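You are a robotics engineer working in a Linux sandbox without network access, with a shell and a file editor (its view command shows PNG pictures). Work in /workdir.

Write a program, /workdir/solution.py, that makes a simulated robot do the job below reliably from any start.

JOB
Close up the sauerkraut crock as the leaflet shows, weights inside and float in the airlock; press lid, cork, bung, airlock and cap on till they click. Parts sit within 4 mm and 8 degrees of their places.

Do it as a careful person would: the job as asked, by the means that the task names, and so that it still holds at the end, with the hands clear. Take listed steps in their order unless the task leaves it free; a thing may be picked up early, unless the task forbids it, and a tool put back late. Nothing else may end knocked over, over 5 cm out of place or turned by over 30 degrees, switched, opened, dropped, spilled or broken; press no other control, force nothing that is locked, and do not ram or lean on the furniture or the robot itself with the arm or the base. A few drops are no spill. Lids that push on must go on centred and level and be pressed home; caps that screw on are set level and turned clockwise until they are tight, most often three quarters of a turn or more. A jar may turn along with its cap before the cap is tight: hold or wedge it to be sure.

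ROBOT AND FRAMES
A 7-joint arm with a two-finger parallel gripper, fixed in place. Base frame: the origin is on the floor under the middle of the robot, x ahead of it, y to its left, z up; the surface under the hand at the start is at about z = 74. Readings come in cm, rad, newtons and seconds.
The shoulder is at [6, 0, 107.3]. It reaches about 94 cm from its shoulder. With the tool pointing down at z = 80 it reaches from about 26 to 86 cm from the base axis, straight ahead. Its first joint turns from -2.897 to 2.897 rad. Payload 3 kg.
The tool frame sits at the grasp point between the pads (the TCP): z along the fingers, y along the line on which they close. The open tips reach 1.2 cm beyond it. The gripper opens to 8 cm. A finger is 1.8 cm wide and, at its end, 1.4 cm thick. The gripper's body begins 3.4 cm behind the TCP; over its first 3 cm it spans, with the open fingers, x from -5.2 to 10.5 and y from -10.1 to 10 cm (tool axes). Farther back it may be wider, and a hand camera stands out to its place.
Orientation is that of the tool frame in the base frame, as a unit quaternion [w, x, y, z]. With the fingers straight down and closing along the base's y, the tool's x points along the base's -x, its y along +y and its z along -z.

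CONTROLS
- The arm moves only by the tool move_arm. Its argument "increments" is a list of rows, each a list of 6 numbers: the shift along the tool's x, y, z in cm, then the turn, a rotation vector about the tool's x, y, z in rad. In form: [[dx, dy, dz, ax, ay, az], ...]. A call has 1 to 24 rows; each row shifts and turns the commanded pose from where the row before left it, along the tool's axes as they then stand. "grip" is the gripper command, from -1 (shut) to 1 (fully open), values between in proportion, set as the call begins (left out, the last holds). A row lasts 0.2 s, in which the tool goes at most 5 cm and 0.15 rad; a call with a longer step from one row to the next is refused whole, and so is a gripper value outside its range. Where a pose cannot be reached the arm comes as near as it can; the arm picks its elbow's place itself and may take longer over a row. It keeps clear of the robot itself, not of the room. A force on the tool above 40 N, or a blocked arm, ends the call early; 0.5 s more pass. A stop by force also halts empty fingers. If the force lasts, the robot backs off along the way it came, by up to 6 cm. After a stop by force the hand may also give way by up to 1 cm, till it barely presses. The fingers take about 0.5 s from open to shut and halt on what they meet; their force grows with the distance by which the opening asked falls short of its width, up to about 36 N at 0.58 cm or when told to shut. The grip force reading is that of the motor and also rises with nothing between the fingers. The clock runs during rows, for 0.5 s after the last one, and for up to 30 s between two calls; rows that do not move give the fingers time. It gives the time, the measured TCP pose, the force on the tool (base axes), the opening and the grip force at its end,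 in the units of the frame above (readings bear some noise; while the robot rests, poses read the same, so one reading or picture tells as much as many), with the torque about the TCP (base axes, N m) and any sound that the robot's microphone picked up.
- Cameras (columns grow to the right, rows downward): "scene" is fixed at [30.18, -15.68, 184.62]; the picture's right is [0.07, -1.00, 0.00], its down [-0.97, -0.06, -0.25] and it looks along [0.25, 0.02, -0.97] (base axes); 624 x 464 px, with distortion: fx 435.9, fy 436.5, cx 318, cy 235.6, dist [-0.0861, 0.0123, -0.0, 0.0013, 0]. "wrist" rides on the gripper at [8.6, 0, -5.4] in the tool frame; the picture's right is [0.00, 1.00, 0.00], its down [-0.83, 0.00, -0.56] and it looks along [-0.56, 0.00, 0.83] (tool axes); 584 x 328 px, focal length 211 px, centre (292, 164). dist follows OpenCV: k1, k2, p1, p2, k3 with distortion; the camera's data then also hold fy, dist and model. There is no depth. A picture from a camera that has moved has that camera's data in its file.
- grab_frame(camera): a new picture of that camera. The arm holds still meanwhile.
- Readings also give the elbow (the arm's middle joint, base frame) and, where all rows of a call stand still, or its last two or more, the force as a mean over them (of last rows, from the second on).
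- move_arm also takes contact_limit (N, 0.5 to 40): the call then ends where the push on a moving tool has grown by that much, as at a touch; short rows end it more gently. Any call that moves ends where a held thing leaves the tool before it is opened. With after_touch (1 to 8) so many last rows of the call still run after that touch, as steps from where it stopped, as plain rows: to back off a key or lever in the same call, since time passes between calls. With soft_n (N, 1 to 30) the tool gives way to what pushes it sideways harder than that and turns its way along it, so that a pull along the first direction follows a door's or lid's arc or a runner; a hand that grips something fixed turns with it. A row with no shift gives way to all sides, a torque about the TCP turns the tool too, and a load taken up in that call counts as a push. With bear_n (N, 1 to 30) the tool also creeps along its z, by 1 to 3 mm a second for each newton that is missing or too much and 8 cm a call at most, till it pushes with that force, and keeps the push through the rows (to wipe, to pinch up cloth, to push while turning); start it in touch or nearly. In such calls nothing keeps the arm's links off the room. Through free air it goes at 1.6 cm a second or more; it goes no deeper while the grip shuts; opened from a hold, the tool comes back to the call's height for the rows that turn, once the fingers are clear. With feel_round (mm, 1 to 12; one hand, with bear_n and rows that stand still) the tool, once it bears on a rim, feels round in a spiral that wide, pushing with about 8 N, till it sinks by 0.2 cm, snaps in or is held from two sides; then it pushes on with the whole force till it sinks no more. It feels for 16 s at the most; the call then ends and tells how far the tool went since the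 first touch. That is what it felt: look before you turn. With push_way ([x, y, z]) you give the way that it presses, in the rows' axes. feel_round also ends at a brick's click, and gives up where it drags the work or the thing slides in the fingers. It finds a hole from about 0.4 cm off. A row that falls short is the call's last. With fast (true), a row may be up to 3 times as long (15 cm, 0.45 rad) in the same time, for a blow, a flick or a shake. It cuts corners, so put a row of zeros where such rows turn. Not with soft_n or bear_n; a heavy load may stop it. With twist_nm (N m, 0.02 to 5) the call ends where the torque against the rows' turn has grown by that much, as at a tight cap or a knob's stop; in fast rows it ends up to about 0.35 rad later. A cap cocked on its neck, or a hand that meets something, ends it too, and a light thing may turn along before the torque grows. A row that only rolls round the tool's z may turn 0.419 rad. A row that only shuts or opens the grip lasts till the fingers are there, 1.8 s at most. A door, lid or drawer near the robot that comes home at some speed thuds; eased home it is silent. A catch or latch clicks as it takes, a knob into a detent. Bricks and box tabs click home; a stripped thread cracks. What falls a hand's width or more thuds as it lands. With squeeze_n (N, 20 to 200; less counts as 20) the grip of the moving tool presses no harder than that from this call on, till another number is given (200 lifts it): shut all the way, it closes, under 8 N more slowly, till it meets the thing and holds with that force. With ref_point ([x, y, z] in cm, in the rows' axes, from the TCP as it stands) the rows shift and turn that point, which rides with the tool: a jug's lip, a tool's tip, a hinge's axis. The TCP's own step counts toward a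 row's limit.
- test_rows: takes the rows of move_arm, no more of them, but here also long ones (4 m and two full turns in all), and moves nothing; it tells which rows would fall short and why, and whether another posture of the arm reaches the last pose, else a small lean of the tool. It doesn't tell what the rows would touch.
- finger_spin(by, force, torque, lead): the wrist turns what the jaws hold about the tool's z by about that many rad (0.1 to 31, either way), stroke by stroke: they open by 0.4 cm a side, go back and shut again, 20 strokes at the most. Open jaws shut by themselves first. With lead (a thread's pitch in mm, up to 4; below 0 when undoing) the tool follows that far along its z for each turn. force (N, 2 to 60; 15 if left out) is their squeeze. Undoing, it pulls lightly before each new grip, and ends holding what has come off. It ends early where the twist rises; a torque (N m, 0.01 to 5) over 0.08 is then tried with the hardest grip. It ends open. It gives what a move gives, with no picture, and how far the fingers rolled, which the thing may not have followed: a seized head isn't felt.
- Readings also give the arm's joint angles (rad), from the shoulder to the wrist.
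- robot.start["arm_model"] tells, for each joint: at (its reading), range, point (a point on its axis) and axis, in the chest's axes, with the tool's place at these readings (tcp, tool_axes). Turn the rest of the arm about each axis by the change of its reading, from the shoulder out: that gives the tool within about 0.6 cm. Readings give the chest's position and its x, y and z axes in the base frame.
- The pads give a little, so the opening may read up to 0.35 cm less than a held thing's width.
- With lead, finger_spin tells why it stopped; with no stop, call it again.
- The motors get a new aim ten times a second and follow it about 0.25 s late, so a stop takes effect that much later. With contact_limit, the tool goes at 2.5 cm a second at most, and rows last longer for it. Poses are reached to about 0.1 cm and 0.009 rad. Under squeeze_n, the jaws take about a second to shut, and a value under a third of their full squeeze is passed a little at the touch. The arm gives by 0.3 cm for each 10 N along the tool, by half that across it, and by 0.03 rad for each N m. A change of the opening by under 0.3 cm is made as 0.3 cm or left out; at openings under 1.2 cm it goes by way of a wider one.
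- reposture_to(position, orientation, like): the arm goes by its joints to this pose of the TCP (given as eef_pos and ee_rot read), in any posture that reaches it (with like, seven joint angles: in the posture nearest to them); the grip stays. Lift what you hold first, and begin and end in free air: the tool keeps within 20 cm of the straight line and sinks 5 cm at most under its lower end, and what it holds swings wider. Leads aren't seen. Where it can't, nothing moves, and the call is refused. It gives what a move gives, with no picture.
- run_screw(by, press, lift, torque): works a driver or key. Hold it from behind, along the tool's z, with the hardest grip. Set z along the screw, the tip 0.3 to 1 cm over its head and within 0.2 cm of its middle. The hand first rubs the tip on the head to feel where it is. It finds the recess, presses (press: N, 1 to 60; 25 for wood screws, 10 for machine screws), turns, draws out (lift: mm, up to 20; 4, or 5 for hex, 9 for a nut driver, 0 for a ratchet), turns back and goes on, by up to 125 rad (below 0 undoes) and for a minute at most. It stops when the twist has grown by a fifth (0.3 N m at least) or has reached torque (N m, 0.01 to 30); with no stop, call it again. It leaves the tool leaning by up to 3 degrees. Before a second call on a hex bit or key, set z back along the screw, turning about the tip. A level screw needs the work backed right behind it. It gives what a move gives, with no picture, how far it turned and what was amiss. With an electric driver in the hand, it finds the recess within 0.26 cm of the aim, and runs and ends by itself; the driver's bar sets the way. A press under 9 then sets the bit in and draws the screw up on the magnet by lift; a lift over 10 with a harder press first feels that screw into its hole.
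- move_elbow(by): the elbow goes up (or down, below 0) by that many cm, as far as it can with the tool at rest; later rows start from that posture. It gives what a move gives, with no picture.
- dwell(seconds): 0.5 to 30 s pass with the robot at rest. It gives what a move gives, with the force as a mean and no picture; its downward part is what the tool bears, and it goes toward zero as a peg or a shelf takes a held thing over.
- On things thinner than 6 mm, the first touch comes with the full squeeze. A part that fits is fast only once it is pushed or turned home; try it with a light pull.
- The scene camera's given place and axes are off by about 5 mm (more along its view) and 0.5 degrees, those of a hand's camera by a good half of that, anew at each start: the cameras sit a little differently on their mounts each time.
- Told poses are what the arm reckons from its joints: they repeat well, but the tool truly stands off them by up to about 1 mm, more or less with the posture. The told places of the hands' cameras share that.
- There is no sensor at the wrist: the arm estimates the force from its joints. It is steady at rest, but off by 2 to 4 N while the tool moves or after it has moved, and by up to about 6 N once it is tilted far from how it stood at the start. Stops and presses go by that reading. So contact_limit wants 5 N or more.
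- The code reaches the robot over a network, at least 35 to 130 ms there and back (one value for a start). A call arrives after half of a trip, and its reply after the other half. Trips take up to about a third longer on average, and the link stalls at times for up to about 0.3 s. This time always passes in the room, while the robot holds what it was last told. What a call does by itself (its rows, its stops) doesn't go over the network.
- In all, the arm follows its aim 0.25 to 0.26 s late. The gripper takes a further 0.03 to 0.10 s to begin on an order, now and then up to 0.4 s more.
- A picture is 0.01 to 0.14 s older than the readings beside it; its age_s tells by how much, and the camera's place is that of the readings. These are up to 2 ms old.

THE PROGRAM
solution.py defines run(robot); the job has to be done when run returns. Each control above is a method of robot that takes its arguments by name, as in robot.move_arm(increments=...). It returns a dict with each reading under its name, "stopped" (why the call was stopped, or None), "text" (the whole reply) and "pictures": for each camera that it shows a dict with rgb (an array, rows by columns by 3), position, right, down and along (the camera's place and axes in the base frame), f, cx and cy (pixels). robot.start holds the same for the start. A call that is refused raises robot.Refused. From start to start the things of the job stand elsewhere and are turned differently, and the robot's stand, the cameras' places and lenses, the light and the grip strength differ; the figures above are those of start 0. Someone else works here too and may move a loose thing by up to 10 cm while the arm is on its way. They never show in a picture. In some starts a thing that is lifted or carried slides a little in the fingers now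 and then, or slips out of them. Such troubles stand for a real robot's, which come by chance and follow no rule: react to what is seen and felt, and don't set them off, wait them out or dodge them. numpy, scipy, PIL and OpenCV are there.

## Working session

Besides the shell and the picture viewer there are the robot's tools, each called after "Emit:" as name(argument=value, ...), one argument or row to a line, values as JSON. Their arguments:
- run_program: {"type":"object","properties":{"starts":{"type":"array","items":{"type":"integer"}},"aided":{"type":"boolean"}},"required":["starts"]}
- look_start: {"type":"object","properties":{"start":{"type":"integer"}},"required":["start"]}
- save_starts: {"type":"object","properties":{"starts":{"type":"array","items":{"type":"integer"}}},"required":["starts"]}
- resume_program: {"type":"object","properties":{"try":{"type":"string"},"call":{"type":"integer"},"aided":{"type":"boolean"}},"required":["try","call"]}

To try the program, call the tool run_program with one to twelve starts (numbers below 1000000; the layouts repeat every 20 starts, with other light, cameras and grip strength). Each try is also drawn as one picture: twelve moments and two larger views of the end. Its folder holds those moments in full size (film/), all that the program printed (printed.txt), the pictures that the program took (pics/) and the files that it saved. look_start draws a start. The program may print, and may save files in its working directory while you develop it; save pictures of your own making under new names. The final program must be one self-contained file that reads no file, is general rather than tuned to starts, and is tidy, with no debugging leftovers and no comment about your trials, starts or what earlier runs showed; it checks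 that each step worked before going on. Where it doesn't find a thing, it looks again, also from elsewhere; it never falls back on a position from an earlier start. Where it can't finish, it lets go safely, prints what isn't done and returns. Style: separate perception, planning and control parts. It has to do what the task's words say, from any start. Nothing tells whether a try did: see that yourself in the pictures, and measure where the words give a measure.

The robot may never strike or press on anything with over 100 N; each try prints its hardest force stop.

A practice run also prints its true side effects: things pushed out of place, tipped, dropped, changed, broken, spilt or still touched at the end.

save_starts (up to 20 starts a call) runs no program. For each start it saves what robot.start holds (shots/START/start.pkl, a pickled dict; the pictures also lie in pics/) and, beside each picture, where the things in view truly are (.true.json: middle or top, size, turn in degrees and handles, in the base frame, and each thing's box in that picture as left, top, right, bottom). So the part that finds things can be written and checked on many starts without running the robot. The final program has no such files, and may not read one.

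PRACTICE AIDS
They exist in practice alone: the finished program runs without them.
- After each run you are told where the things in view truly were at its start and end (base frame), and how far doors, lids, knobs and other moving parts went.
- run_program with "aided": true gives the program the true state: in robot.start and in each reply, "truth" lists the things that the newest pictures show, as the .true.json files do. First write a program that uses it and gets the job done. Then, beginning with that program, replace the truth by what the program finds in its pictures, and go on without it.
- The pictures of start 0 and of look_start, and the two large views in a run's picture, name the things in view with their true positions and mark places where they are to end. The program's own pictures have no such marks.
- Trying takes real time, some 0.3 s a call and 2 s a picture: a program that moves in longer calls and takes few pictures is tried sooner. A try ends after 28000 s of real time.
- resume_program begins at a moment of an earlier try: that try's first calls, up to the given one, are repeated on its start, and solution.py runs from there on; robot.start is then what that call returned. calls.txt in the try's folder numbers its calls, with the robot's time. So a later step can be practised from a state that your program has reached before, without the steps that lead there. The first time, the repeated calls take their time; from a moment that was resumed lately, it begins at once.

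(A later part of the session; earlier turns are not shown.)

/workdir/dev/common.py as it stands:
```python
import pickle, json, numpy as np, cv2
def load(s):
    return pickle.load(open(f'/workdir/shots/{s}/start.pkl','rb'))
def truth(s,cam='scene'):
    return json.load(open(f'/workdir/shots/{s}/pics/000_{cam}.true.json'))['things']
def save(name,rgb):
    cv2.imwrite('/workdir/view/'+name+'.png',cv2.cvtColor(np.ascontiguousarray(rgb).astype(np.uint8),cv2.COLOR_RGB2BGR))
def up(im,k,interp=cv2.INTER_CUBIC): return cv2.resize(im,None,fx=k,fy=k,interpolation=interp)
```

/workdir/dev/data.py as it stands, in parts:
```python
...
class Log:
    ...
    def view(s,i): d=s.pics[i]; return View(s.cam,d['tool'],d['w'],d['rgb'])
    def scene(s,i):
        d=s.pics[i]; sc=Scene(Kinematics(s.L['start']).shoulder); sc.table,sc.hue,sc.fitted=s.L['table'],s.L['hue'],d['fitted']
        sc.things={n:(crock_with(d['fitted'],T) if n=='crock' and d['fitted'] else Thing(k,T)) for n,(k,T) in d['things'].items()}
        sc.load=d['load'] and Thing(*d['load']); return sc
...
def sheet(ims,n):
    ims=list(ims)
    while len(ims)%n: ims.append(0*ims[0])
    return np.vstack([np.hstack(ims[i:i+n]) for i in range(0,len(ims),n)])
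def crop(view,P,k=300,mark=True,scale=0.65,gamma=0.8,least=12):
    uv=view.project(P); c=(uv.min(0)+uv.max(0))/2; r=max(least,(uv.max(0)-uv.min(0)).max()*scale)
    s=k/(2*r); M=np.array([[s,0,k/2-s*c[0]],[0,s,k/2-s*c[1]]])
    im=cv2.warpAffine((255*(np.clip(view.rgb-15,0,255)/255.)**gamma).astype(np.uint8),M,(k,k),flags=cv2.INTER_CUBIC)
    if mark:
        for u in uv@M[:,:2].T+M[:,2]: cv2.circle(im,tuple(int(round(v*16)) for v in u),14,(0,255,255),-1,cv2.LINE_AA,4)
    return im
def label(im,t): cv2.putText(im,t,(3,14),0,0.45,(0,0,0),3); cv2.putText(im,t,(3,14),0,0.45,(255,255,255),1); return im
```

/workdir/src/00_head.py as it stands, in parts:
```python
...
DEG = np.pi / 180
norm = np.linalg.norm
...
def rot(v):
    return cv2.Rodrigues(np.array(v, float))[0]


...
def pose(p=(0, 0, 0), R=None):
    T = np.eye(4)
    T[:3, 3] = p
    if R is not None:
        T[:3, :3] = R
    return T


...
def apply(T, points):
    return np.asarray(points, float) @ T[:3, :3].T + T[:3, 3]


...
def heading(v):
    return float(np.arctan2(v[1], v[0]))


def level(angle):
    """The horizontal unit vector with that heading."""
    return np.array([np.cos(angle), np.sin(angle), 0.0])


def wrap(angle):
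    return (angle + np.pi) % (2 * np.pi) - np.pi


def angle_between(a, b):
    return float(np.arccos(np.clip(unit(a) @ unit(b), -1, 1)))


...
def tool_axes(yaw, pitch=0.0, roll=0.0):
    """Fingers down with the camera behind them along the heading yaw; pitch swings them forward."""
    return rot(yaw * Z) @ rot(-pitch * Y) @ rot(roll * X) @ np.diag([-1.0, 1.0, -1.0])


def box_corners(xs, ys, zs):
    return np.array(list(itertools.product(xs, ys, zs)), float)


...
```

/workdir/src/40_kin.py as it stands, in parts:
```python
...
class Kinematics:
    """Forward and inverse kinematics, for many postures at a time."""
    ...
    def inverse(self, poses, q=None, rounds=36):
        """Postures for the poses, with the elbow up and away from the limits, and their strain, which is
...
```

Emit:
run_program(
  starts=[1,11,13,14,15,16,17,18,19,3],
  aided=true,
)

```text
start 1: the program ran to its end; ended at 740 s after 380 calls; force stops 0; side effects: none; picture: runs/026_start1/film.png
truly, at the start (base frame, cm): sauerkraut crock middle [46.3, 53.5, 80.0], turned -45.0 degrees; cabbage plate middle [40.7, 34.9, 76.1], turned 125.0 degrees; crock weight middle [65.3, 22.3, 75.6], turned -64.0 degrees; crock weight middle [63.4, 43.6, 75.6], turned -67.0 degrees; airlock float middle [14.7, 45.1, 75.5], turned 94.0 degrees; crock lid middle [27.5, 47.5, 75.8], turned 135.0 degrees; cork middle [1.8, 69.2, 74.9], turned -88.0 degrees; rubber bung middle [3.9, 57.4, 75.5], turned 133.0 degrees; airlock middle [58.3, 71.1, 75.8], turned 32.0 degrees; airlock cap middle [11.0, 83.9, 74.6], turned -19.0 degrees; airlock stand middle [25.5, 83.4, 75.3], turned -45.0 degrees
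truly, at the end (base frame, cm): sauerkraut crock middle [46.3, 53.5, 80.0], turned -45.0 degrees; airlock float middle [14.7, 45.1, 75.5], turned 94.0 degrees; crock lid middle [46.3, 53.5, 87.0], turned 164.0 degrees; cork middle [41.6, 54.8, 88.4], turned 156.0 degrees; rubber bung middle [46.3, 53.5, 88.8], turned 132.0 degrees; airlock middle [60.0, 72.1, 75.8], turned 56.0 degrees; airlock cap middle [11.0, 83.9, 74.6], turned -19.0 degrees; airlock stand middle [25.5, 83.4, 75.3], turned -45.0 degrees; leaflet middle [84.3, 55.9, 87.3], turned -46.0 degrees
The airlock: the fingers missed it.
The airlock: the hand can't get at it.
The airlock: the hand can't get at it.
The airlock: the hand can't get at it.
The airlock: the hand can't get at it.
The airlock: the hand can't get at it.
The airlock: the hand can't get at it.
The airlock: the hand can't get at it.
The airlock: the hand can't get at it.
The airlock: the hand can't get at it.
The airlock: the hand can't get at it.
The airlock: the hand can't get at it.
The airlock: the hand can't get at it.
The airlock: the hand can't get at it.
The airlock: the hand can't get at it.
The airlock: the hand can't get at it.
The airlock: the hand can't get at it.
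The airlock: the hand can't get at it.
The airlock: the hand can't get at it.
The airlock: the hand can't get at it.
Stopped: the airlock could not be fitted. Not fitted: airlock, float, cap.
calls 380 pics 70 clock 740.0

start 11: the program ran to its end; ended at 526 s after 324 calls; force stops 0; side effects: none; picture: runs/026_start11/film.png
truly, at the start (base frame, cm): sauerkraut crock middle [67.5, -2.7, 80.0], turned 4.0 degrees; cabbage plate middle [46.8, -24.8, 76.1], turned -46.0 degrees; crock weight middle [71.6, -45.0, 75.6], turned 143.0 degrees; crock weight middle [73.3, -22.4, 75.6], turned 43.0 degrees; airlock float middle [60.6, 8.9, 75.5], turned -63.0 degrees; crock lid middle [74.8, 18.9, 75.8], turned -24.0 degrees; cork middle [46.8, 8.9, 74.9], turned 62.0 degrees; rubber bung middle [67.1, 50.6, 75.5], turned 57.0 degrees; airlock middle [89.3, 26.1, 75.8], turned 0.0 degrees; airlock cap middle [52.6, 27.4, 74.6], turned -75.0 degrees
truly, at the end (base frame, cm): sauerkraut crock middle [67.5, -2.7, 80.0], turned 4.0 degrees; airlock float middle [60.6, 8.9, 75.5], turned -63.0 degrees; crock lid middle [67.5, -2.7, 87.0], turned -119.0 degrees; cork middle [65.2, -7.0, 88.4], turned -163.0 degrees; rubber bung middle [67.5, -2.7, 88.8], turned 8.0 degrees; airlock middle [96.3, 27.7, 75.8], turned -163.0 degrees; airlock cap middle [52.6, 27.4, 74.6], turned -75.0 degrees; airlock stand middle [72.0, 36.0, 75.3], turned -90.0 degrees
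The airlock: the fingers missed it.
The airlock: the hand can't get at it.
The airlock: the hand can't get at it.
The airlock: the hand can't get at it.
The airlock: the hand can't get at it.
The airlock: the hand can't get at it.
The airlock: the hand can't get at it.
The airlock: the hand can't get at it.
The airlock: the hand can't get at it.
The airlock: the hand can't get at it.
Stopped: the airlock could not be fitted. Not fitted: airlock, float, cap.
calls 324 pics 61 clock 525.6

start 13: the program ran to its end; ended at 563 s after 396 calls; force stops 0; side effects: none; picture: runs/026_start13/film.png
truly, at the start (base frame, cm): sauerkraut crock middle [65.3, -2.4, 80.0], turned -93.0 degrees; cabbage plate middle [64.5, -22.1, 76.1], turned 82.0 degrees; crock weight middle [65.4, -41.5, 75.6], turned -104.0 degrees; crock weight middle [79.9, 22.6, 75.6], turned -112.0 degrees; airlock float middle [56.9, 20.1, 75.5], turned -106.0 degrees; crock lid middle [42.6, 17.6, 75.8], turned -61.0 degrees; cork middle [58.9, 11.6, 74.9], turned -103.0 degrees; rubber bung middle [70.5, 19.1, 75.5], turned -25.0 degrees; airlock middle [72.2, 47.2, 75.8], turned -162.0 degrees; airlock cap middle [47.8, 36.9, 74.6], turned 136.0 degrees
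truly, at the end (base frame, cm): sauerkraut crock middle [65.3, -2.4, 80.0], turned -93.0 degrees; crock lid middle [65.3, -2.4, 87.0], turned -119.0 degrees; cork middle [63.0, -6.7, 88.4], turned -106.0 degrees; rubber bung middle [65.3, -2.4, 88.8], turned -39.0 degrees; airlock middle [65.3, -2.4, 92.5], turned 55.0 degrees; airlock cap middle [65.3, -2.4, 96.3], turned 91.0 degrees; leaflet middle [94.1, -20.3, 87.3], turned -97.0 degrees
The cap: the fingers missed it.
The crock is closed.
calls 396 pics 71 clock 562.7

start 14: the program ran to its end; ended at 651 s after 411 calls; force stops 0; side effects: none; picture: runs/026_start14/film.png
truly, at the start (base frame, cm): sauerkraut crock middle [84.5, 10.5, 80.0], turned -90.0 degrees; cabbage plate middle [45.3, -18.5, 76.1], turned -168.0 degrees; crock weight middle [59.6, -49.6, 75.6], turned 135.0 degrees; crock weight middle [74.0, -24.6, 75.6], turned 83.0 degrees; airlock float middle [58.3, 11.5, 75.5], turned -123.0 degrees; crock lid middle [53.8, -1.3, 75.8], turned -175.0 degrees; cork middle [47.6, 14.3, 74.9], turned -123.0 degrees; rubber bung middle [52.8, 34.4, 75.5], turned 70.0 degrees; airlock middle [85.1, 23.5, 75.8], turned -93.0 degrees; airlock cap middle [70.5, 13.3, 74.6], turned -147.0 degrees; airlock stand middle [72.0, 26.0, 75.3], turned -90.0 degrees
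truly, at the end (base frame, cm): sauerkraut crock middle [84.4, 10.6, 80.0], turned -89.0 degrees; airlock float middle [84.4, 10.6, 94.1], turned -61.0 degrees; crock lid middle [84.4, 10.6, 87.0], turned -163.0 degrees; cork middle [79.7, 9.2, 88.4], turned 138.0 degrees; rubber bung middle [84.4, 10.6, 88.8], turned 147.0 degrees; airlock middle [84.4, 10.6, 92.5], turned 160.0 degrees; airlock cap middle [84.4, 10.6, 96.3], turned -159.0 degrees; airlock stand middle [72.0, 26.0, 75.3], turned -90.0 degrees
The crock is closed.
calls 411 pics 69 clock 651.4

start 15: the program ran to its end; ended at 597 s after 379 calls; force stops 0; side effects: none; picture: runs/026_start15/film.png
truly, at the start (base frame, cm): sauerkraut crock middle [58.7, 37.5, 80.0], turned -45.0 degrees; cabbage plate middle [67.7, 22.8, 76.1], turned 27.0 degrees; crock weight middle [74.5, 7.3, 75.6], turned 18.0 degrees; crock weight middle [78.8, 37.4, 75.6], turned 145.0 degrees; airlock float middle [18.7, 45.5, 75.5], turned -141.0 degrees; crock lid middle [44.9, 52.7, 75.8], turned -152.0 degrees; cork middle [22.6, 65.0, 74.9], turned -130.0 degrees; rubber bung middle [25.2, 53.7, 75.5], turned 119.0 degrees; airlock middle [66.4, 58.0, 75.8], turned 2.0 degrees; airlock cap middle [32.9, 61.5, 74.6], turned 98.0 degrees
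truly, at the end (base frame, cm): sauerkraut crock middle [58.7, 37.5, 80.0], turned -45.0 degrees; airlock float middle [18.7, 45.5, 75.5], turned -141.0 degrees; crock lid middle [58.7, 37.5, 87.0], turned -165.0 degrees; rubber bung middle [58.7, 37.5, 88.8], turned 88.0 degrees; airlock middle [74.4, 62.3, 75.8], turned 67.0 degrees; airlock cap middle [32.9, 61.5, 74.6], turned 98.0 degrees; airlock stand middle [39.6, 69.3, 75.3], turned -45.0 degrees; leaflet middle [93.8, 45.6, 87.3], turned -43.0 degrees
The plate: it has moved.
The airlock: it slipped out of the fingers.
The airlock: it slipped out of the fingers.
The airlock: it slipped out of the fingers.
The airlock: the fingers missed it.
The airlock: the hand can't get at it.
The airlock: the hand can't get at it.
The airlock: the hand can't get at it.
The airlock: the hand can't get at it.
The airlock: the hand can't get at it.
The airlock: the hand can't get at it.
Stopped: the airlock could not be fitted. Not fitted: airlock, float, cap.
calls 379 pics 71 clock 597.2

start 16: the program ran to its end; ended at 1041 s after 726 calls; force stops 0; side effects: none; picture: runs/026_start16/film.png
truly, at the start (base frame, cm): sauerkraut crock middle [64.8, -10.2, 80.0], turned -91.0 degrees; cabbage plate middle [57.0, -27.9, 76.1], turned -79.0 degrees; crock weight middle [63.3, -45.8, 75.6], turned 39.0 degrees; crock weight middle [72.8, -31.6, 75.6], turned -75.0 degrees; airlock float middle [64.4, 37.8, 75.5], turned -76.0 degrees; crock lid middle [71.3, 7.6, 75.8], turned 2.0 degrees; cork middle [57.1, 6.4, 74.9], turned 178.0 degrees; rubber bung middle [58.9, 33.1, 75.5], turned -103.0 degrees; airlock middle [83.9, 19.7, 75.8], turned 87.0 degrees; airlock cap middle [43.0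, 5.5, 74.6], turned -144.0 degrees
truly, at the end (base frame, cm): sauerkraut crock middle [64.8, -10.2, 80.0], turned -91.0 degrees; airlock float middle [64.8, -10.4, 94.1], turned -123.0 degrees; crock lid middle [64.8, -10.2, 87.0], turned 103.0 degrees; cork middle [63.6, -5.4, 88.4], turned 90.0 degrees; rubber bung middle [64.8, -10.2, 88.8], turned -150.0 degrees; airlock middle [64.8, -10.2, 92.5], turned -55.0 degrees; airlock cap middle [64.8, -10.2, 96.3], turned -161.0 degrees
The first weight: it doesn't go in.
The first weight doesn't sit right.
The first weight: it doesn't go in.
The first weight doesn't sit right.
The first weight: it doesn't go in.
The crock is closed.
calls 726 pics 127 clock 1041.3

start 17: the program ran to its end; ended at 553 s after 386 calls; force stops 0; side effects: none; picture: runs/026_start17/film.png
truly, at the start (base frame, cm): sauerkraut crock middle [59.8, -1.3, 80.0], turned 107.0 degrees; cabbage plate middle [62.3, -40.4, 76.1], turned 136.0 degrees; crock weight middle [76.6, -38.8, 75.6], turned -90.0 degrees; crock weight middle [71.4, -22.7, 75.6], turned -89.0 degrees; airlock float middle [83.1, -0.2, 75.5], turned -128.0 degrees; crock lid middle [51.8, 36.9, 75.8], turned 23.0 degrees; cork middle [44.7, 11.4, 74.9], turned 101.0 degrees; rubber bung middle [65.6, 25.9, 75.5], turned -94.0 degrees; airlock middle [78.5, -9.9, 75.8], turned 42.0 degrees; airlock cap middle [84.9, 8.7, 74.6], turned 57.0 degrees; airlock stand middle [72.0, 26.0, 75.3], turned -90.0 degrees
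truly, at the end (base frame, cm): crock lid middle [59.8, -1.3, 87.0], turned -120.0 degrees; cork middle [57.3, -5.6, 88.4], turned -133.0 degrees; airlock cap middle [59.8, -1.3, 96.3], turned 42.0 degrees
The crock is closed.
calls 386 pics 65 clock 553.4

start 18: the program ran to its end; ended at 524 s after 361 calls; force stops 0; side effects: none; picture: runs/026_start18/film.png
truly, at the start (base frame, cm): sauerkraut crock middle [64.7, -5.0, 80.0], turned 88.0 degrees; cabbage plate middle [43.0, -1.3, 76.1], turned -56.0 degrees; crock weight middle [67.7, -40.9, 75.6], turned -74.0 degrees; crock weight middle [41.7, -22.1, 75.6], turned -153.0 degrees; airlock float middle [56.9, 31.3, 75.5], turned 51.0 degrees; crock lid middle [79.4, 14.1, 75.8], turned -95.0 degrees; cork middle [60.1, 43.7, 74.9], turned 124.0 degrees; rubber bung middle [58.0, 24.4, 75.5], turned 51.0 degrees; airlock middle [42.0, 32.5, 75.8], turned -140.0 degrees; airlock cap middle [76.4, 42.5, 74.6], turned 144.0 degrees
truly, at the end (base frame, cm): crock lid middle [64.7, -5.0, 87.0], turned -119.0 degrees; cork middle [62.4, -9.3, 88.4], turned -76.0 degrees; airlock cap middle [64.7, -5.0, 96.3], turned 102.0 degrees; leaflet middle [93.9, -19.0, 87.3], turned -91.0 degrees
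The crock is closed.
calls 361 pics 63 clock 524.0

start 19: the program ran to its end; ended at 679 s after 402 calls; force stops 0; side effects: none; picture: runs/026_start19/film.png
truly, at the start (base frame, cm): sauerkraut crock middle [67.5, -12.9, 80.0], turned 7.0 degrees; cabbage plate middle [50.8, -35.0, 76.1], turned 75.0 degrees; crock weight middle [69.2, -48.1, 75.6], turned -152.0 degrees; crock weight middle [51.7, -18.3, 75.6], turned -104.0 degrees; airlock float middle [46.1, 5.6, 75.5], turned 18.0 degrees; crock lid middle [84.0, 17.4, 75.8], turned -88.0 degrees; cork middle [55.1, -4.9, 74.9], turned -74.0 degrees; rubber bung middle [36.7, 19.0, 75.5], turned -2.0 degrees; airlock middle [64.7, -0.8, 75.8], turned -94.0 degrees; airlock cap middle [80.7, 34.6, 74.6], turned 172.0 degrees
truly, at the end (base frame, cm): sauerkraut crock middle [67.5, -12.9, 80.0], turned 7.0 degrees; crock lid middle [67.5, -12.9, 87.0], turned -120.0 degrees; cork middle [65.0, -17.1, 88.4], turned -136.0 degrees; airlock cap middle [67.5, -12.9, 96.3], turned 126.0 degrees; leaflet middle [93.2, -16.6, 87.3], turned -91.0 degrees
The airlock: it slipped out of the fingers.
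The crock is closed.
calls 402 pics 68 clock 678.8

start 3: the program ran to its end; ended at 559 s after 390 calls; force stops 0; side effects: none; picture: runs/026_start3/film.png
truly, at the start (base frame, cm): sauerkraut crock middle [64.9, -4.7, 80.0], turned -103.0 degrees; cabbage plate middle [45.2, -16.3, 76.1], turned -35.0 degrees; crock weight middle [71.2, -40.2, 75.6], turned 173.0 degrees; crock weight middle [72.3, -27.9, 75.6], turned -82.0 degrees; airlock float middle [51.2, 9.8, 75.5], turned -71.0 degrees; crock lid middle [66.6, 14.5, 75.8], turned -98.0 degrees; cork middle [47.8, 20.2, 74.9], turned -163.0 degrees; rubber bung middle [88.5, 20.1, 75.5], turned -149.0 degrees; airlock middle [55.6, 31.9, 75.8], turned -16.0 degrees; airlock cap middle [74.1, 42.1, 74.6], turned -132.0 degrees; airlock stand middle [72.0, 31.0, 75.3], turned -90.0 degrees
truly, at the end (base frame, cm): sauerkraut crock middle [64.9, -4.7, 80.0], turned -103.0 degrees; crock lid middle [64.9, -4.7, 87.0], turned -120.0 degrees; cork middle [62.5, -9.0, 88.4], turned -109.0 degrees; rubber bung middle [64.9, -4.7, 88.8], turned 166.0 degrees; airlock middle [64.9, -4.7, 92.5], turned 114.0 degrees; airlock cap middle [64.9, -4.7, 96.3], turned -162.0 degrees; leaflet middle [90.9, -23.1, 87.3], turned -84.0 degrees
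The crock is closed.
calls 390 pics 66 clock 558.8
```

```bash
cd /workdir/dev; python chk.py 026; for s in 1 11 15; do echo == $s; f=../runs/026_start$s/trace.txt; n=$(grep -m1 -n '> \(clear_way\|fit\) airlock' $f | cut -d: -f2 | awk '{print $1}'); ./tr 026_start$s $n $((n+45)) all | grep -v 'pic \|check_n' | head -42; done
```

```text
026 s1 BAD ['fl', 'al', 'cp'] al231/-167t90 bg0 ck-0 cp466/-217 fl327/-186 lid0 pl1 w10 w20 dyaw 0.0 snaps 3 pecks co3 thumb 1 park 20
026 s3 ok  al0 bg0 ck0 cp0 fl0 lid0 pl1 w1-0 w21 dyaw 0.0 snaps 5 pecks co5 thumb 1 park 0
026 s11 BAD ['fl', 'al', 'cp'] al419/-167t90 bg0 ck-0 cp336/-217 fl135/-186 lid0 pl1 w13 w2-1 dyaw 1.0 snaps 3 pecks  thumb 1 park 10
026 s13 ok  al0 bg0 ck-0 cp0 fl2 lid0 pl0 w11 w2-2 dyaw 0.0 snaps 5 pecks  thumb 1 park 0
026 s14 ok  al0 bg0 ck0 cp0 fl0 lid0 pl1 w12 w2-1 dyaw 0.0 snaps 5 pecks  thumb 1 park 1
026 s15 BAD ['fl', 'al', 'cp'] al294/-167t90 bg0 ck-0 cp352/-217 fl408/-186 lid0 pl0 w1-0 w21 dyaw 0.0 snaps 3 pecks  thumb 1 park 10
026 s16 ok  al0 bg0 ck0 cp0 fl2 lid0 pl2 w1-1 w21 dyaw 0.0 snaps 5 pecks co3 thumb 1 park 1
026 s17 ok  al0 bg0 ck1 cp0 fl0 lid0 pl1 w1-0 w2-0 dyaw 0.0 snaps 5 pecks  thumb 1 park 1
026 s18 ok  al0 bg0 ck-0 cp0 fl1 lid0 pl1 w11 w2-0 dyaw 0.0 snaps 5 pecks  thumb 1 park 0
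026 s19 ok  al0 bg0 ck-0 cp0 fl1 lid0 pl0 w11 w2-1 dyaw 0.0 snaps 5 pecks  thumb 1 park 2
== 1
142 < locate crock True err [0.04 -0.07 -0.09] tilt 0.0/0 yaw -30/-45.0 sup [0.74] n [609]
142 < locate_on_seat second weight True err [0.06 -0.03 0.09] tilt 1.2/0 yaw 150/150.0 off [-0.02 0. 0.11] sup [0.6] n [231]
142 < secure second weight True 
142 < picks cork [0.57 0.62 0.67]
142 < picks bung [0.49 0.54 0.68]
142 < picks airlock []
142 < picks airlock [8.66 8.78 9.24]
142 > clear_way airlock
142 > watch airlock
143 . repo 0 p [46.77 62.94 92.04] F [-1. 0. -1.] w 2.07 
144 . repo 0 p [52.67 69.72 91.35] F [-1. -1. -1.] w 2.07 
146 < locate airlock True err [0.09 0.04 0. ] tilt 90.0/90 yaw 122/32.0 sup [0.65] n [104]
146 < picks airlock [9.32 9.57 10.44]
146 > park airlock
146 < picks airlock [0.25 0.29 0.42]
146 < direct_pick airlock 1.9 [70. 180.]
146 > take airlock
147 . move 1 {'grip': 0.77} p [52.65 69.72 91.36] F [-1. -0. -1.] w 7.14 
148 . repo 0 p [53.36 68.56 91.12] F [-1. 1. -2.] w 7.14 
149 . move 6 p [53.81 69.54 82.73] F [-1. 1. -1.] w 7.14 
151 < locate airlock True err [0.07 -0.01 0. ] tilt 90.0/90 yaw 122/32.0 sup [0.66 0.72] n [104, 156]
152 . move 11 {'contact_limit': 8} p [55.86 70.95 78.06] F [0. 2. -2.] w 7.14 
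153 . move 5 {'contact_limit': 8} p [56.12 71.14 77.33] F [-0. 2. -0.] w 7.14 
154 . move 1 {'grip': -1.0, 'squeeze_n': 20} p [56.14 71.1 77.45] F [-1. 1. -1.] w 4.37 
155 . move 1 {'grip': 0.02} p [56.14 71.12 77.42] F [-0. 1. -2.] w 4.09 
156 . move 1 {'grip': 0.77} p [56.14 71.12 77.42] F [-0. 1. -2.] w 7.08 
157 . move 7 p [53.84 69.48 82.72] F [0. 1. -2.] w 7.08 
157 !! Setback the fingers missed it
157 !! Setback the fingers missed it
157 !! Setback the fingers missed it
157 > recover airlock
158 . move 4 p [53.37 68.63 91.02] F [-0. 1. -2.] w 7.08 
158 > clear_way airlock
158 > watch airlock
159 . repo 0 p [53.01 69.82 91.36] F [-0. 1. -2.] w 7.08 
161 < locate airlock False err [-1.63 -1.01 0. ] tilt 90.0/90 yaw 122/56.0 sup [0.09] n [103]
162 . repo 0 p [53.91 69.27 90.09] F [-0. 1. 0.] w 7.08 
163 . repo 0 p [54.83 68.65 88.98] F [-1. -2. -1.] w 7.08 
164 . repo 0 p [55.88 68.1 88.07] F [-1. -0. -1.] w 7.08 
166 < locate airlock False err [-1.63 -1.01 0. ] tilt 90.0/90 yaw 122/56.0 sup [0.05] n [146]
166 > seek airlock
167 . repo 0 p [54.59 68.95 91.54] F [1. -1. -1.] w 7.08 
== 11
258 < locate crock True err [0.06 0.01 -0.05] tilt 0.0/0 yaw -119/4.0 sup [0.69] n [385]
258 < locate_on_seat bung True err [0.09 0.03 -0.04] tilt 0.5/0 yaw -44/8.0 off [0.03 0.03 0.01] sup [0.81] n [52]
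258 < secure bung True 
258 < picks float [0.57 0.66 1.06]
258 < picks cap [0.23 0.25 0.26]
258 > fit airlock
258 > fetch airlock
258 > watch airlock
259 . repo 0 p [72.94 -1.8 96.49] F [1. -1. 1.] w 3.38 
260 . repo 0 p [78.87 6.47 94.63] F [0. 0. 1.] w 3.38 
261 . repo 0 p [83. 16.74 92.83] F [-1. -0. -1.] w 3.38 
262 . repo 0 p [84.5 28.62 91.25] F [0. -1. -0.] w 3.38 
264 < locate airlock True err [0.05 0.08 0. ] tilt 90.0/90 yaw 89/0.0 sup [0.65] n [103]
264 < picks airlock [3.43 3.92 4.81]
264 < direct_pick airlock None
264 > park airlock
264 < picks airlock [0.3 0.31 0.38]
264 < direct_pick airlock 1.9 [70. 180.]
264 > take airlock
265 . move 1 {'grip': 0.77} p [84.51 28.59 91.25] F [0. -0. -0.] w 7.09 
266 . repo 0 p [84.69 27.67 95.36] F [0. -3. 1.] w 7.09 
267 . move 9 p [84.78 27.68 82.03] F [-0. -2. 0.] w 7.09 
269 < locate airlock True err [0.03 0.06 0. ] tilt 90.0/90 yaw 90/0.0 sup [0.65 0.74] n [103, 157]
270 . move 11 {'contact_limit': 8} p [87.77 27.56 77.95] F [-1. -2. 2.] w 7.09 
271 . move 6 {'contact_limit': 8} p [88.28 27.66 77.36] F [1. -2. 0.] w 7.09 
272 . move 1 {'grip': -1.0, 'squeeze_n': 20} p [88.23 27.67 77.26] F [-1. -2. 0.] w 0.0 
273 . move 1 {'grip': 0.77} p [88.23 27.67 77.26] F [-1. -2. -0.] w 7.05 
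274 . move 7 p [84.65 27.57 82.18] F [0. -2. -1.] w 7.05 
274 !! Setback the fingers missed it
274 !! Setback the fingers missed it
274 !! Setback the fingers missed it
274 !! Setback the fingers missed it
274 > recover airlock
275 . move 6 p [84.63 27.65 95.37] F [-0. -3. 0.] w 7.05 
275 > fit airlock
275 > fetch airlock
275 > watch airlock
276 . repo 0 p [84.39 28.62 91.31] F [0. -2. 0.] w 7.05 
278 < locate airlock False err [-6.97 -1.54 0. ] tilt 90.0/90 yaw 90/-163.0 sup [0.03] n [103]
279 . repo 0 p [84.74 27.44 90.03] F [1. -1. 1.] w 7.05 
280 . repo 0 p [85.16 26.23 88.88] F [-1. -0. -0.] w 7.05 
281 . repo 0 p [85.76 24.85 87.91] F [1. -0. 0.] w 7.05 
== 15
272 < locate crock True err [-0.08 -0. -0.15] tilt 0.0/0 yaw -167/-45.0 sup [0.65] n [387]
272 < locate_on_seat bung True err [-0.06 -0.01 -0.21] tilt 0.2/0 yaw -31/88.0 off [0.01 0. -0.06] sup [0.8] n [52]
272 < secure bung True 
272 < picks float [0.39 0.41 0.42]
272 < picks cap [0.17 0.18 0.2 ]
272 > fit airlock
272 > fetch airlock
272 > watch airlock
273 . repo 0 p [60.61 58.1 91.1 ] F [1. -0. 1.] w 3.35 
275 < locate airlock True err [-0.05 0.09 0. ] tilt 90.0/90 yaw 92/2.0 sup [0.67] n [103]
275 < picks airlock [3.03 3.15 3.39]
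275 < direct_pick airlock None
275 > park airlock
275 < picks airlock [0.26 0.29 0.4 ]
275 < direct_pick airlock 1.8 [70. 180.]
275 > take airlock
276 . move 1 {'grip': 0.77} p [60.61 58.06 91.1 ] F [2. -0. 1.] w 7.13 
277 . repo 0 p [61.26 57.3 95.2 ] F [1. -0. 1.] w 7.13 
278 . move 9 p [63.09 59.35 83.13] F [1. 0. 1.] w 7.13 
280 < locate airlock True err [-0.01 0.1 0. ] tilt 90.0/90 yaw 92/2.0 sup [0.67 0.74] n [103, 152]
281 . move 11 {'contact_limit': 8} p [65.26 59.52 78.28] F [0. 1. 0.] w 7.13 
282 . move 6 {'contact_limit': 8} p [65.57 59.54 77.52] F [0. -1. 1.] w 7.13 
283 . move 1 {'grip': -1.0, 'squeeze_n': 20} p [65.59 59.66 77.86] F [-0. -1. 7.] w 4.94 
284 . move 1 {'grip': 0.16} p [65.58 59.69 78.04] F [-1. -1. 6.] w 4.67 
285 . move 4 p [65.54 59.52 78.9 ] F [0. -0. 0.] w 4.64 
285 !! Setback it slipped out of the fingers
285 !! Setback it slipped out of the fingers
285 !! Setback it slipped out of the fingers
285 !! Setback it slipped out of the fingers
285 > recover airlock
286 . move 7 p [62.49 55.98 95.35] F [1. 0. 0.] w 4.64 
286 > seek airlock
287 . repo 0 p [60.71 57.91 99.07] F [1. -0. 1.] w 4.64 
289 < search 
 airlock err [-0.01 0.08 0. ] tilt 90.0/90 yaw 103/12.0
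290 . move 1 p [60.26 57.45 101.11] F [2. -0. 1.] w 4.64 
290 > fit airlock
290 > fetch airlock
290 > watch airlock
291 . repo 0 p [62.6 59.39 91.24] F [1. -0. 2.] w 4.64 
293 < locate airlock True err [-0.02 0.1 0. ] tilt 90.0/90 yaw 102/12.0 sup [0.67] n [103]
293 < picks airlock [3.6 4.18 6.03]
```

```bash
cd /workdir/dev; cat data.py; cat v7.py; cat e4.py; ls ../runs/026_start15; sed -n 283,286p ../runs/026_start15/calls.txt | cut -c1-250
```

```text
import sys,glob,os,time; sys.path.insert(0,'/workdir/dev')
from common import *
for f in sorted(glob.glob('/workdir/src/*.py')): exec(compile(open(f).read(),f,'exec'))
np.set_printoptions(precision=3,suppress=True,linewidth=200)
NAMES={'sauerkraut crock':'crock','cabbage plate':'plate','crock weight':'weight','airlock float':'float','crock lid':'lid','cork':'cork','rubber bung':'bung','airlock':'airlock','airlock cap':'cap','airlock stand':'stand','leaflet':'leaflet'}
NOMINAL=pose([8.62,0,-5.44],np.array([[0,1,0],[-.8272,0,-.5619],[-.5619,0,.8272]]).T)
def survey_log(s): return pickle.load(open(glob.glob(f'/workdir/runs/01[12]_start{s}/log.pkl')[0],'rb'))
def truths(L):
    out={}
    for d in L:
        for t in d['truth'] or []: out[(NAMES[t['name']],round(t['centre'][0]),round(t['centre'][1]))]=t
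    return [(k[0],t) for k,t in out.items()]
def camera_of(d,mount):
    c=Camera(d,pose(d['p'],d['R'])); c.mount=mount; return c
def mk(d,mount): return View(camera_of(d,mount),pose(d['p'],d['R']),d['w'],d['rgb'])
class Log:
        s.path=glob.glob(f'/workdir/runs/{path}*')[0] if not os.path.isdir(path) else path
        L=pickle.load(open(s.path+'/log.pkl','rb')); s.pics=L['pics']; s.L=L
        s.cam=Camera.__new__(Camera); vars(s.cam).update(L['camera'])
    def view(s,i): d=s.pics[i]; return View(s.cam,d['tool'],d['w'],d['rgb'])
    def scene(s,i):
        d=s.pics[i]; sc=Scene(Kinematics(s.L['start']).shoulder); sc.table,sc.hue,sc.fitted=s.L['table'],s.L['hue'],d['fitted']
        sc.things={n:(crock_with(d['fitted'],T) if n=='crock' and d['fitted'] else Thing(k,T)) for n,(k,T) in d['things'].items()}
        sc.load=d['load'] and Thing(*d['load']); return sc
    def truth(s,i,kind,near):
        c=[t for t in s.pics[i]['truth'] if NAMES.get(t['name'])==kind]
        return min(c,key=lambda t:norm(near-t['centre'])) if c else None
def sheet(ims,n):
    ims=list(ims)
    while len(ims)%n: ims.append(0*ims[0])
    return np.vstack([np.hstack(ims[i:i+n]) for i in range(0,len(ims),n)])
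def crop(view,P,k=300,mark=True,scale=0.65,gamma=0.8,least=12):
    uv=view.project(P); c=(uv.min(0)+uv.max(0))/2; r=max(least,(uv.max(0)-uv.min(0)).max()*scale)
    s=k/(2*r); M=np.array([[s,0,k/2-s*c[0]],[0,s,k/2-s*c[1]]])
    im=cv2.warpAffine((255*(np.clip(view.rgb-15,0,255)/255.)**gamma).astype(np.uint8),M,(k,k),flags=cv2.INTER_CUBIC)
    if mark:
        for u in uv@M[:,:2].T+M[:,2]: cv2.circle(im,tuple(int(round(v*16)) for v in u),14,(0,255,255),-1,cv2.LINE_AA,4)
    return im
def label(im,t): cv2.putText(im,t,(3,14),0,0.45,(0,0,0),3); cv2.putText(im,t,(3,14),0,0.45,(255,255,255),1); return im
from data import *
# crops of a part in all close pictures of a run: v7.py run kind [maxdist] [from]
ims=[]; L=Log(sys.argv[1]); kind=sys.argv[2]; far=float(sys.argv[3]); lo=int(sys.argv[4]) if len(sys.argv)>4 else 0
for i,d in enumerate(L.pics):
    t=[t for t in d['truth'] if NAMES.get(t['name'])==kind]
    if not t or i<lo: continue
    v=L.view(i); c=np.array(t[0]['centre']); r=SHAPES[kind].reach*0.8
    if norm(c-v.eye)>far or not v.frames(v.project(c)): continue
    ims.append(label(crop(v,c+box_corners([-r,r],[-r,r],[-r/2,r/2]),200,False,0.55),f"{i} {norm(c-v.eye):.0f}cm t{t[0]['tilt']}"))
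save('t',sheet(ims[:21],7))

def _on_head(job,name):
    sc,pl,arm=job.scene,job.planner,job.arm
    view=job.watch(name); th=sc.things[name]
    def blind(f):
        sc.locate=lambda *a,**k:True
        try: f()
        finally: del sc.locate
    if not th.lies:
        fake=sc.things[name]=Thing(name,pose(th.middle*[1,1,0]+TABLE*Z)@on_head(name))
        blind(lambda:job.park(name,pl.picks(name,fake,arm.posture),view))
        sc.things[name]=sc.things[name].turned(np.pi).at_rest(TABLE)
        _t('LYING',name)
        view=job.watch(name); th=sc.things[name]
    share={'cap':-0.1,'airlock':0.55}.get(name,0.35)
    opts=[g for g in (side_grasp(th,l*DEG,f,0,0,share,0) for l in (118,122,126) for f in (0,np.pi)) if g]
    ways=pl.ways([g.tool for g in opts],[g.tool@pose(-6*Z) for g in opts],[g.opening for g in opts],pl.room(name))
    best=None
    for g,w in zip(opts,ways):
        if not np.isfinite(w.cost): continue
        for spot in pl.free_spots(name,th.middle)[:3]:
            there=Thing(name,pose(spot)@on_head(name)).turned(-12*DEG,Y); there=there.moved(pose((TABLE-there.points[:,2].min())*Z))
            ws=pl.set_downs(name,Thing(name,g.held),[there.turned(s).pose for s in SPINS],g.opening,2.0)
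            w2=min(ws,key=lambda w:w.cost)
            if best is None or w.cost+w2.cost<best[0]: best=(w.cost+w2.cost,Pick(0,g,w),w2)
    _t('plan',best and best[0])
    if not best or not np.isfinite(best[0]): return
    blind(lambda:job.take(name,best[1],view))
    job.lay_down(name,best[2],best[1].grasp.opening)
    _t('ONHEAD',name)
    def step(name):
        job.fetch(name); _t('FETCHED',name); sc.follow_load(arm.look()); job.recover(name)
    job.persist(step,name)
def _run(job):
    job.survey()
    for name in ('float','cap','bung','cork','airlock'):
        try: _on_head(job,name)
        except Setback as e: print(name,e); job.recover(name)
Job.run=_run
calls.txt
film
film.png
log.pkl
pics
printed.txt
solution.py
trace.txt
283 411.6 s move_arm
284 413.7 s move_arm
285 415.1 s move_arm
286 417.1 s move_arm
```

```bash
cd /workdir/dev; cat > v8.py <<'EOF'
from data import *
ims=[]
for run,calls in (('026_start15',(275,280,293,298,299,300)),('026_start1',(146,151)),('026_start11',(269,))):
    L=Log('/workdir/runs/'+run)
    for i,d in enumerate(L.pics):
        if d['call'] in calls:
            t=[t for t in d['truth'] if t['name']=='airlock'][0]; v=L.view(i); c=np.array(t['centre']); r=4.5
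            print(run,d['call'],t, np.degrees(angle_between(d['tool'][:3,2],-Z)))
            ims.append(label(crop(v,c+box_corners([-r,r],[-r,r],[-1,1]),330,False,0.55),f"{run} {d['call']}"))
save('t',sheet(ims[:8],4))
EOF
python v8.py | cut -c1-330; ./tr 026_start15 293 345 all | grep "grip'\|Setback\|locate air" | uniq | head -40
```

```text
026_start15 275 {'name': 'airlock', 'centre': [66.4, 58.0, 75.8], 'size': [3.6, 3.6, 8.0], 'yaw': 2.0, 'tilt': 90, 'foot_top_z': [73.8, 77.8]} 25.901644191545323
026_start15 280 {'name': 'airlock', 'centre': [66.4, 58.0, 75.8], 'size': [3.6, 3.6, 8.0], 'yaw': 2.0, 'tilt': 90, 'foot_top_z': [73.8, 77.8]} 24.12477084885784
026_start15 293 {'name': 'airlock', 'centre': [68.2, 59.4, 75.8], 'size': [3.6, 3.6, 8.0], 'yaw': 12.0, 'tilt': 90, 'foot_top_z': [73.3, 78.3]} 26.01564067450678
026_start15 298 {'name': 'airlock', 'centre': [68.2, 59.4, 75.8], 'size': [3.6, 3.6, 8.0], 'yaw': 12.0, 'tilt': 90, 'foot_top_z': [73.3, 78.3]} 35.76520467191432
026_start1 146 {'name': 'airlock', 'centre': [58.3, 71.1, 75.8], 'size': [3.6, 3.6, 8.0], 'yaw': 32.0, 'tilt': 90, 'foot_top_z': [73.8, 77.8]} 25.89605436593821
026_start1 151 {'name': 'airlock', 'centre': [58.3, 71.1, 75.8], 'size': [3.6, 3.6, 8.0], 'yaw': 32.0, 'tilt': 90, 'foot_top_z': [73.8, 77.8]} 27.924881408718004
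026_start11 269 {'name': 'airlock', 'centre': [89.3, 26.1, 75.8], 'size': [3.6, 3.6, 8.0], 'yaw': 0.0, 'tilt': 90, 'foot_top_z': [73.8, 77.8]} 35.749516974116325
293 < locate airlock True err [-0.02 0.1 0. ] tilt 90.0/90 yaw 102/12.0 sup [0.67] n [103]
294 . move 1 {'grip': 0.77} p [62.56 59.4 91.12] F [1. 1. 1.] w 7.16 
298 < locate airlock True err [-0.05 0.09 0. ] tilt 90.0/90 yaw 102/12.0 sup [0.67 0.75] n [103, 152]
301 . move 1 {'grip': -1.0, 'squeeze_n': 20} p [66.72 60.62 77.42] F [1. -1. 4.] w 5.13 
302 . move 1 {'grip': 0.21} p [66.72 60.62 77.42] F [1. -0. 5.] w 5.13 
303 !! Setback it slipped out of the fingers
311 < locate airlock True err [-0.03 0.09 0. ] tilt 90.0/90 yaw 113/23.0 sup [0.69] n [103]
312 . move 1 {'grip': 0.77} p [63.75 59.88 91.15] F [0. -0. 2.] w 7.13 
316 < locate airlock True err [-0.05 0.07 0. ] tilt 90.0/90 yaw 113/23.0 sup [0.69 0.74] n [103, 153]
319 . move 1 {'grip': -1.0, 'squeeze_n': 20} p [67.88 61.06 77.65] F [1. -0. 4.] w 4.94 
320 . move 1 {'grip': 0.16} p [67.88 61.06 77.6 ] F [0. -1. 0.] w 4.59 
321 !! Setback it slipped out of the fingers
329 < locate airlock True err [-0.06 0.07 0. ] tilt 90.0/90 yaw 132/42.0 sup [0.68] n [103]
330 . move 1 {'grip': 0.77} p [64.41 60.74 91.15] F [1. -1. 1.] w 7.1 
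335 < locate airlock True err [-0.04 0.07 0. ] tilt 90.0/90 yaw 132/42.0 sup [0.68 0.76] n [103, 152]
338 . move 1 {'grip': -1.0, 'squeeze_n': 20} p [67.73 60.56 77.42] F [1. -0. 1.] w 0.0 
339 . move 1 {'grip': 0.77} p [67.74 60.56 77.42] F [1. -0. 1.] w 7.13 
340 !! Setback the fingers missed it
345 < locate airlock False err [-4.34 -1.53 0. ] tilt 90.0/90 yaw 132/67.0 sup [0.03] n [103]
```

View /workdir/view/t.png

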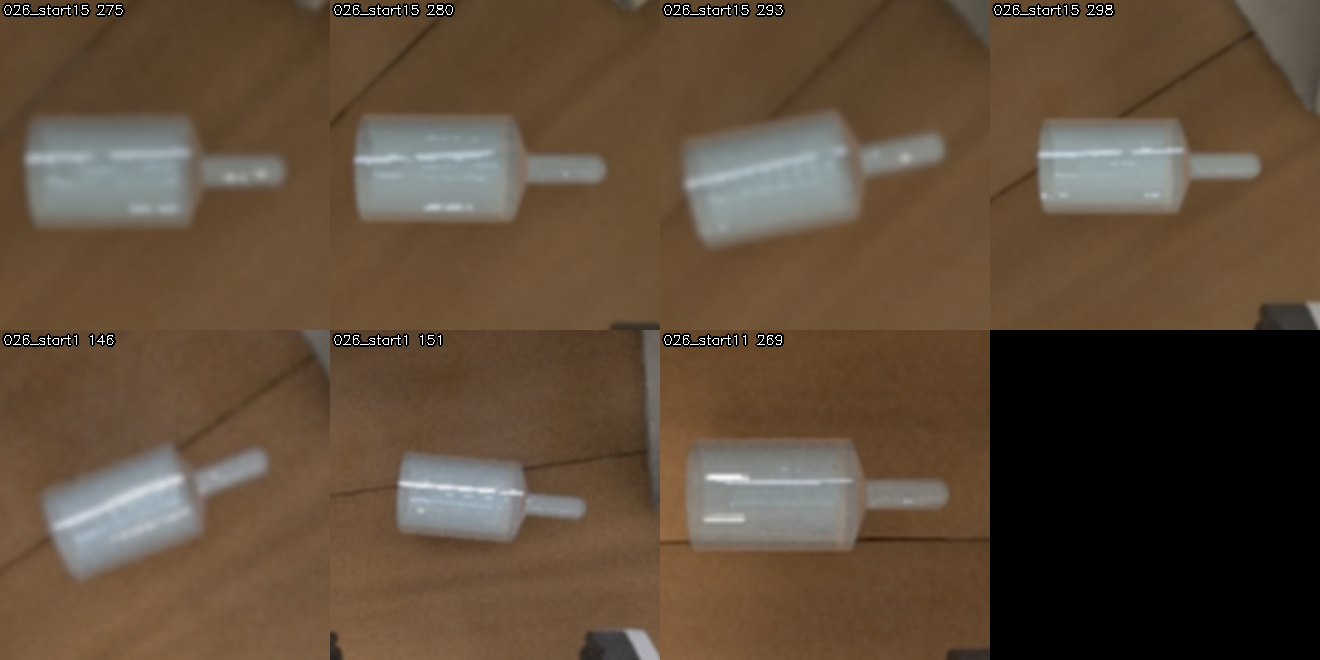

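```bash
cd /workdir/dev; cat > r1.py <<'EOF'
from data import *
L=Log('/workdir/runs/026_start1'); kin=Kinematics(L.L['start']); print(kin.shoulder,kin.low,kin.high)
az=0.9
for z in (76,78.8):
  for mode in ('pitch','roll+','roll-'):
    row=[]
    for p in range(0,81,10):
        ds=np.arange(76,94,0.25)
        R=tool_axes(az,p*DEG) if mode=='pitch' else rot(az*Z)@rot(-p*DEG*Y)@tool_axes(np.pi/2*(1 if mode=='roll+' else -1))
        q,s=kin.inverse([pose(kin.shoulder*[1,1,0]+d*level(az)+z*Z,R) for d in ds],rounds=60)
        row.append(f"{p}:{ds[s<2].max() if (s<2).any() else 0}/{ds[np.isfinite(s)].max() if np.isfinite(s).any() else 0}")
    print(z,mode,' '.join(row))
print(q[np.isfinite(s)][-1:])
for s in (1,11,15):
    L=Log(f'/workdir/runs/026_start{s}'); kin=Kinematics(L.L['start']); sc=L.scene(20); a=sc.things['airlock']
    print(s,kin.shoulder,norm((a.middle-kin.shoulder)[:2]),norm(a.middle-kin.shoulder),np.degrees(wrap(heading(a.pose[:3,2])-heading(a.middle-kin.shoulder))), [norm((apply(a.pose,h*Z)-kin.shoulder)[:2]).round(1) for h in (0,1.3,5.5,8)])
EOF
python r1.py; cat p2.py
```

```text
[  6.01   0.01 107.3 ] [-2.862 -1.728 -2.862  0.105 -2.862 -0.576 -3.648] [2.862 1.728 2.862 3.037 2.862 3.124 2.077]
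76 pitch 0:79.75/80.0 10:82.75/83.0 20:85.5/85.75 30:87.25/87.5 40:88.25/88.75 50:87.5/89.0 60:87.5/88.0 70:0/86.0 80:0/0
76 roll+ 0:79.75/80.0 10:82.75/83.0 20:85.5/85.75 30:87.25/87.5 40:88.25/88.75 50:87.5/89.0 60:87.5/88.0 70:0/86.0 80:0/0
76 roll- 0:79.75/80.0 10:82.75/83.0 20:85.5/85.75 30:87.25/87.5 40:88.25/88.75 50:87.5/89.0 60:87.5/88.0 70:0/86.0 80:0/0
78.8 pitch 0:80.0/80.25 10:83.25/83.5 20:86.0/86.25 30:88.0/88.25 40:89.25/89.5 50:88.25/90.0 60:88.75/89.25 70:0/87.75 80:0/0
78.8 roll+ 0:80.0/80.25 10:83.25/83.5 20:86.0/86.25 30:88.0/88.25 40:89.25/89.5 50:88.25/90.0 60:88.75/89.25 70:0/87.75 80:0/0
78.8 roll- 0:80.0/80.25 10:83.25/83.5 20:86.0/86.25 30:88.0/88.25 40:89.25/89.5 50:88.25/90.0 60:88.75/89.25 70:0/87.75 80:0/0
[]
1 [  6.01   0.01 107.3 ] 87.99679063718902 93.46488732377138 67.66327666939475 [np.float64(86.6), np.float64(87.0), np.float64(88.6), np.float64(89.6)]
11 [  6.     0.   107.29] 87.43732948269567 92.93495944511668 72.33877925524848 [np.float64(86.3), np.float64(86.7), np.float64(87.9), np.float64(88.7)]
15 [  6.    -0.01 107.31] 83.71893385932964 89.45244539163147 47.95352253869549 [np.float64(81.1), np.float64(81.9), np.float64(84.7), np.float64(86.4)]
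from data import *
L=Log('022_start1'); kin=Kinematics(L.L['start']); q=np.array(L.L['start']['joint angles'])
for i in (14,len(L.pics)-1):
    sc=L.scene(i); pl=Planner(kin,L.cam,sc); t=time.time()
    print(i,sc.fitted,{n:t.middle.round(1) for n,t in sc.things.items() if n in('airlock','crock','leaflet')},kin.shoulder)
    picks=pl.picks('airlock',sc.things['airlock'],q)
    for p in picks[:6]: print('  ',round(p.cost,1),round(p.grasp.cost,1),round(p.way.cost,1),p.grasp.width,p.grasp.style,p.grasp.tool[:3,2].round(2),p.grasp.tool[:3,0].round(2))
    print(len(picks),time.time()-t, pl.parking('airlock',picks) is not None,time.time()-t)
print(sc.table)
```

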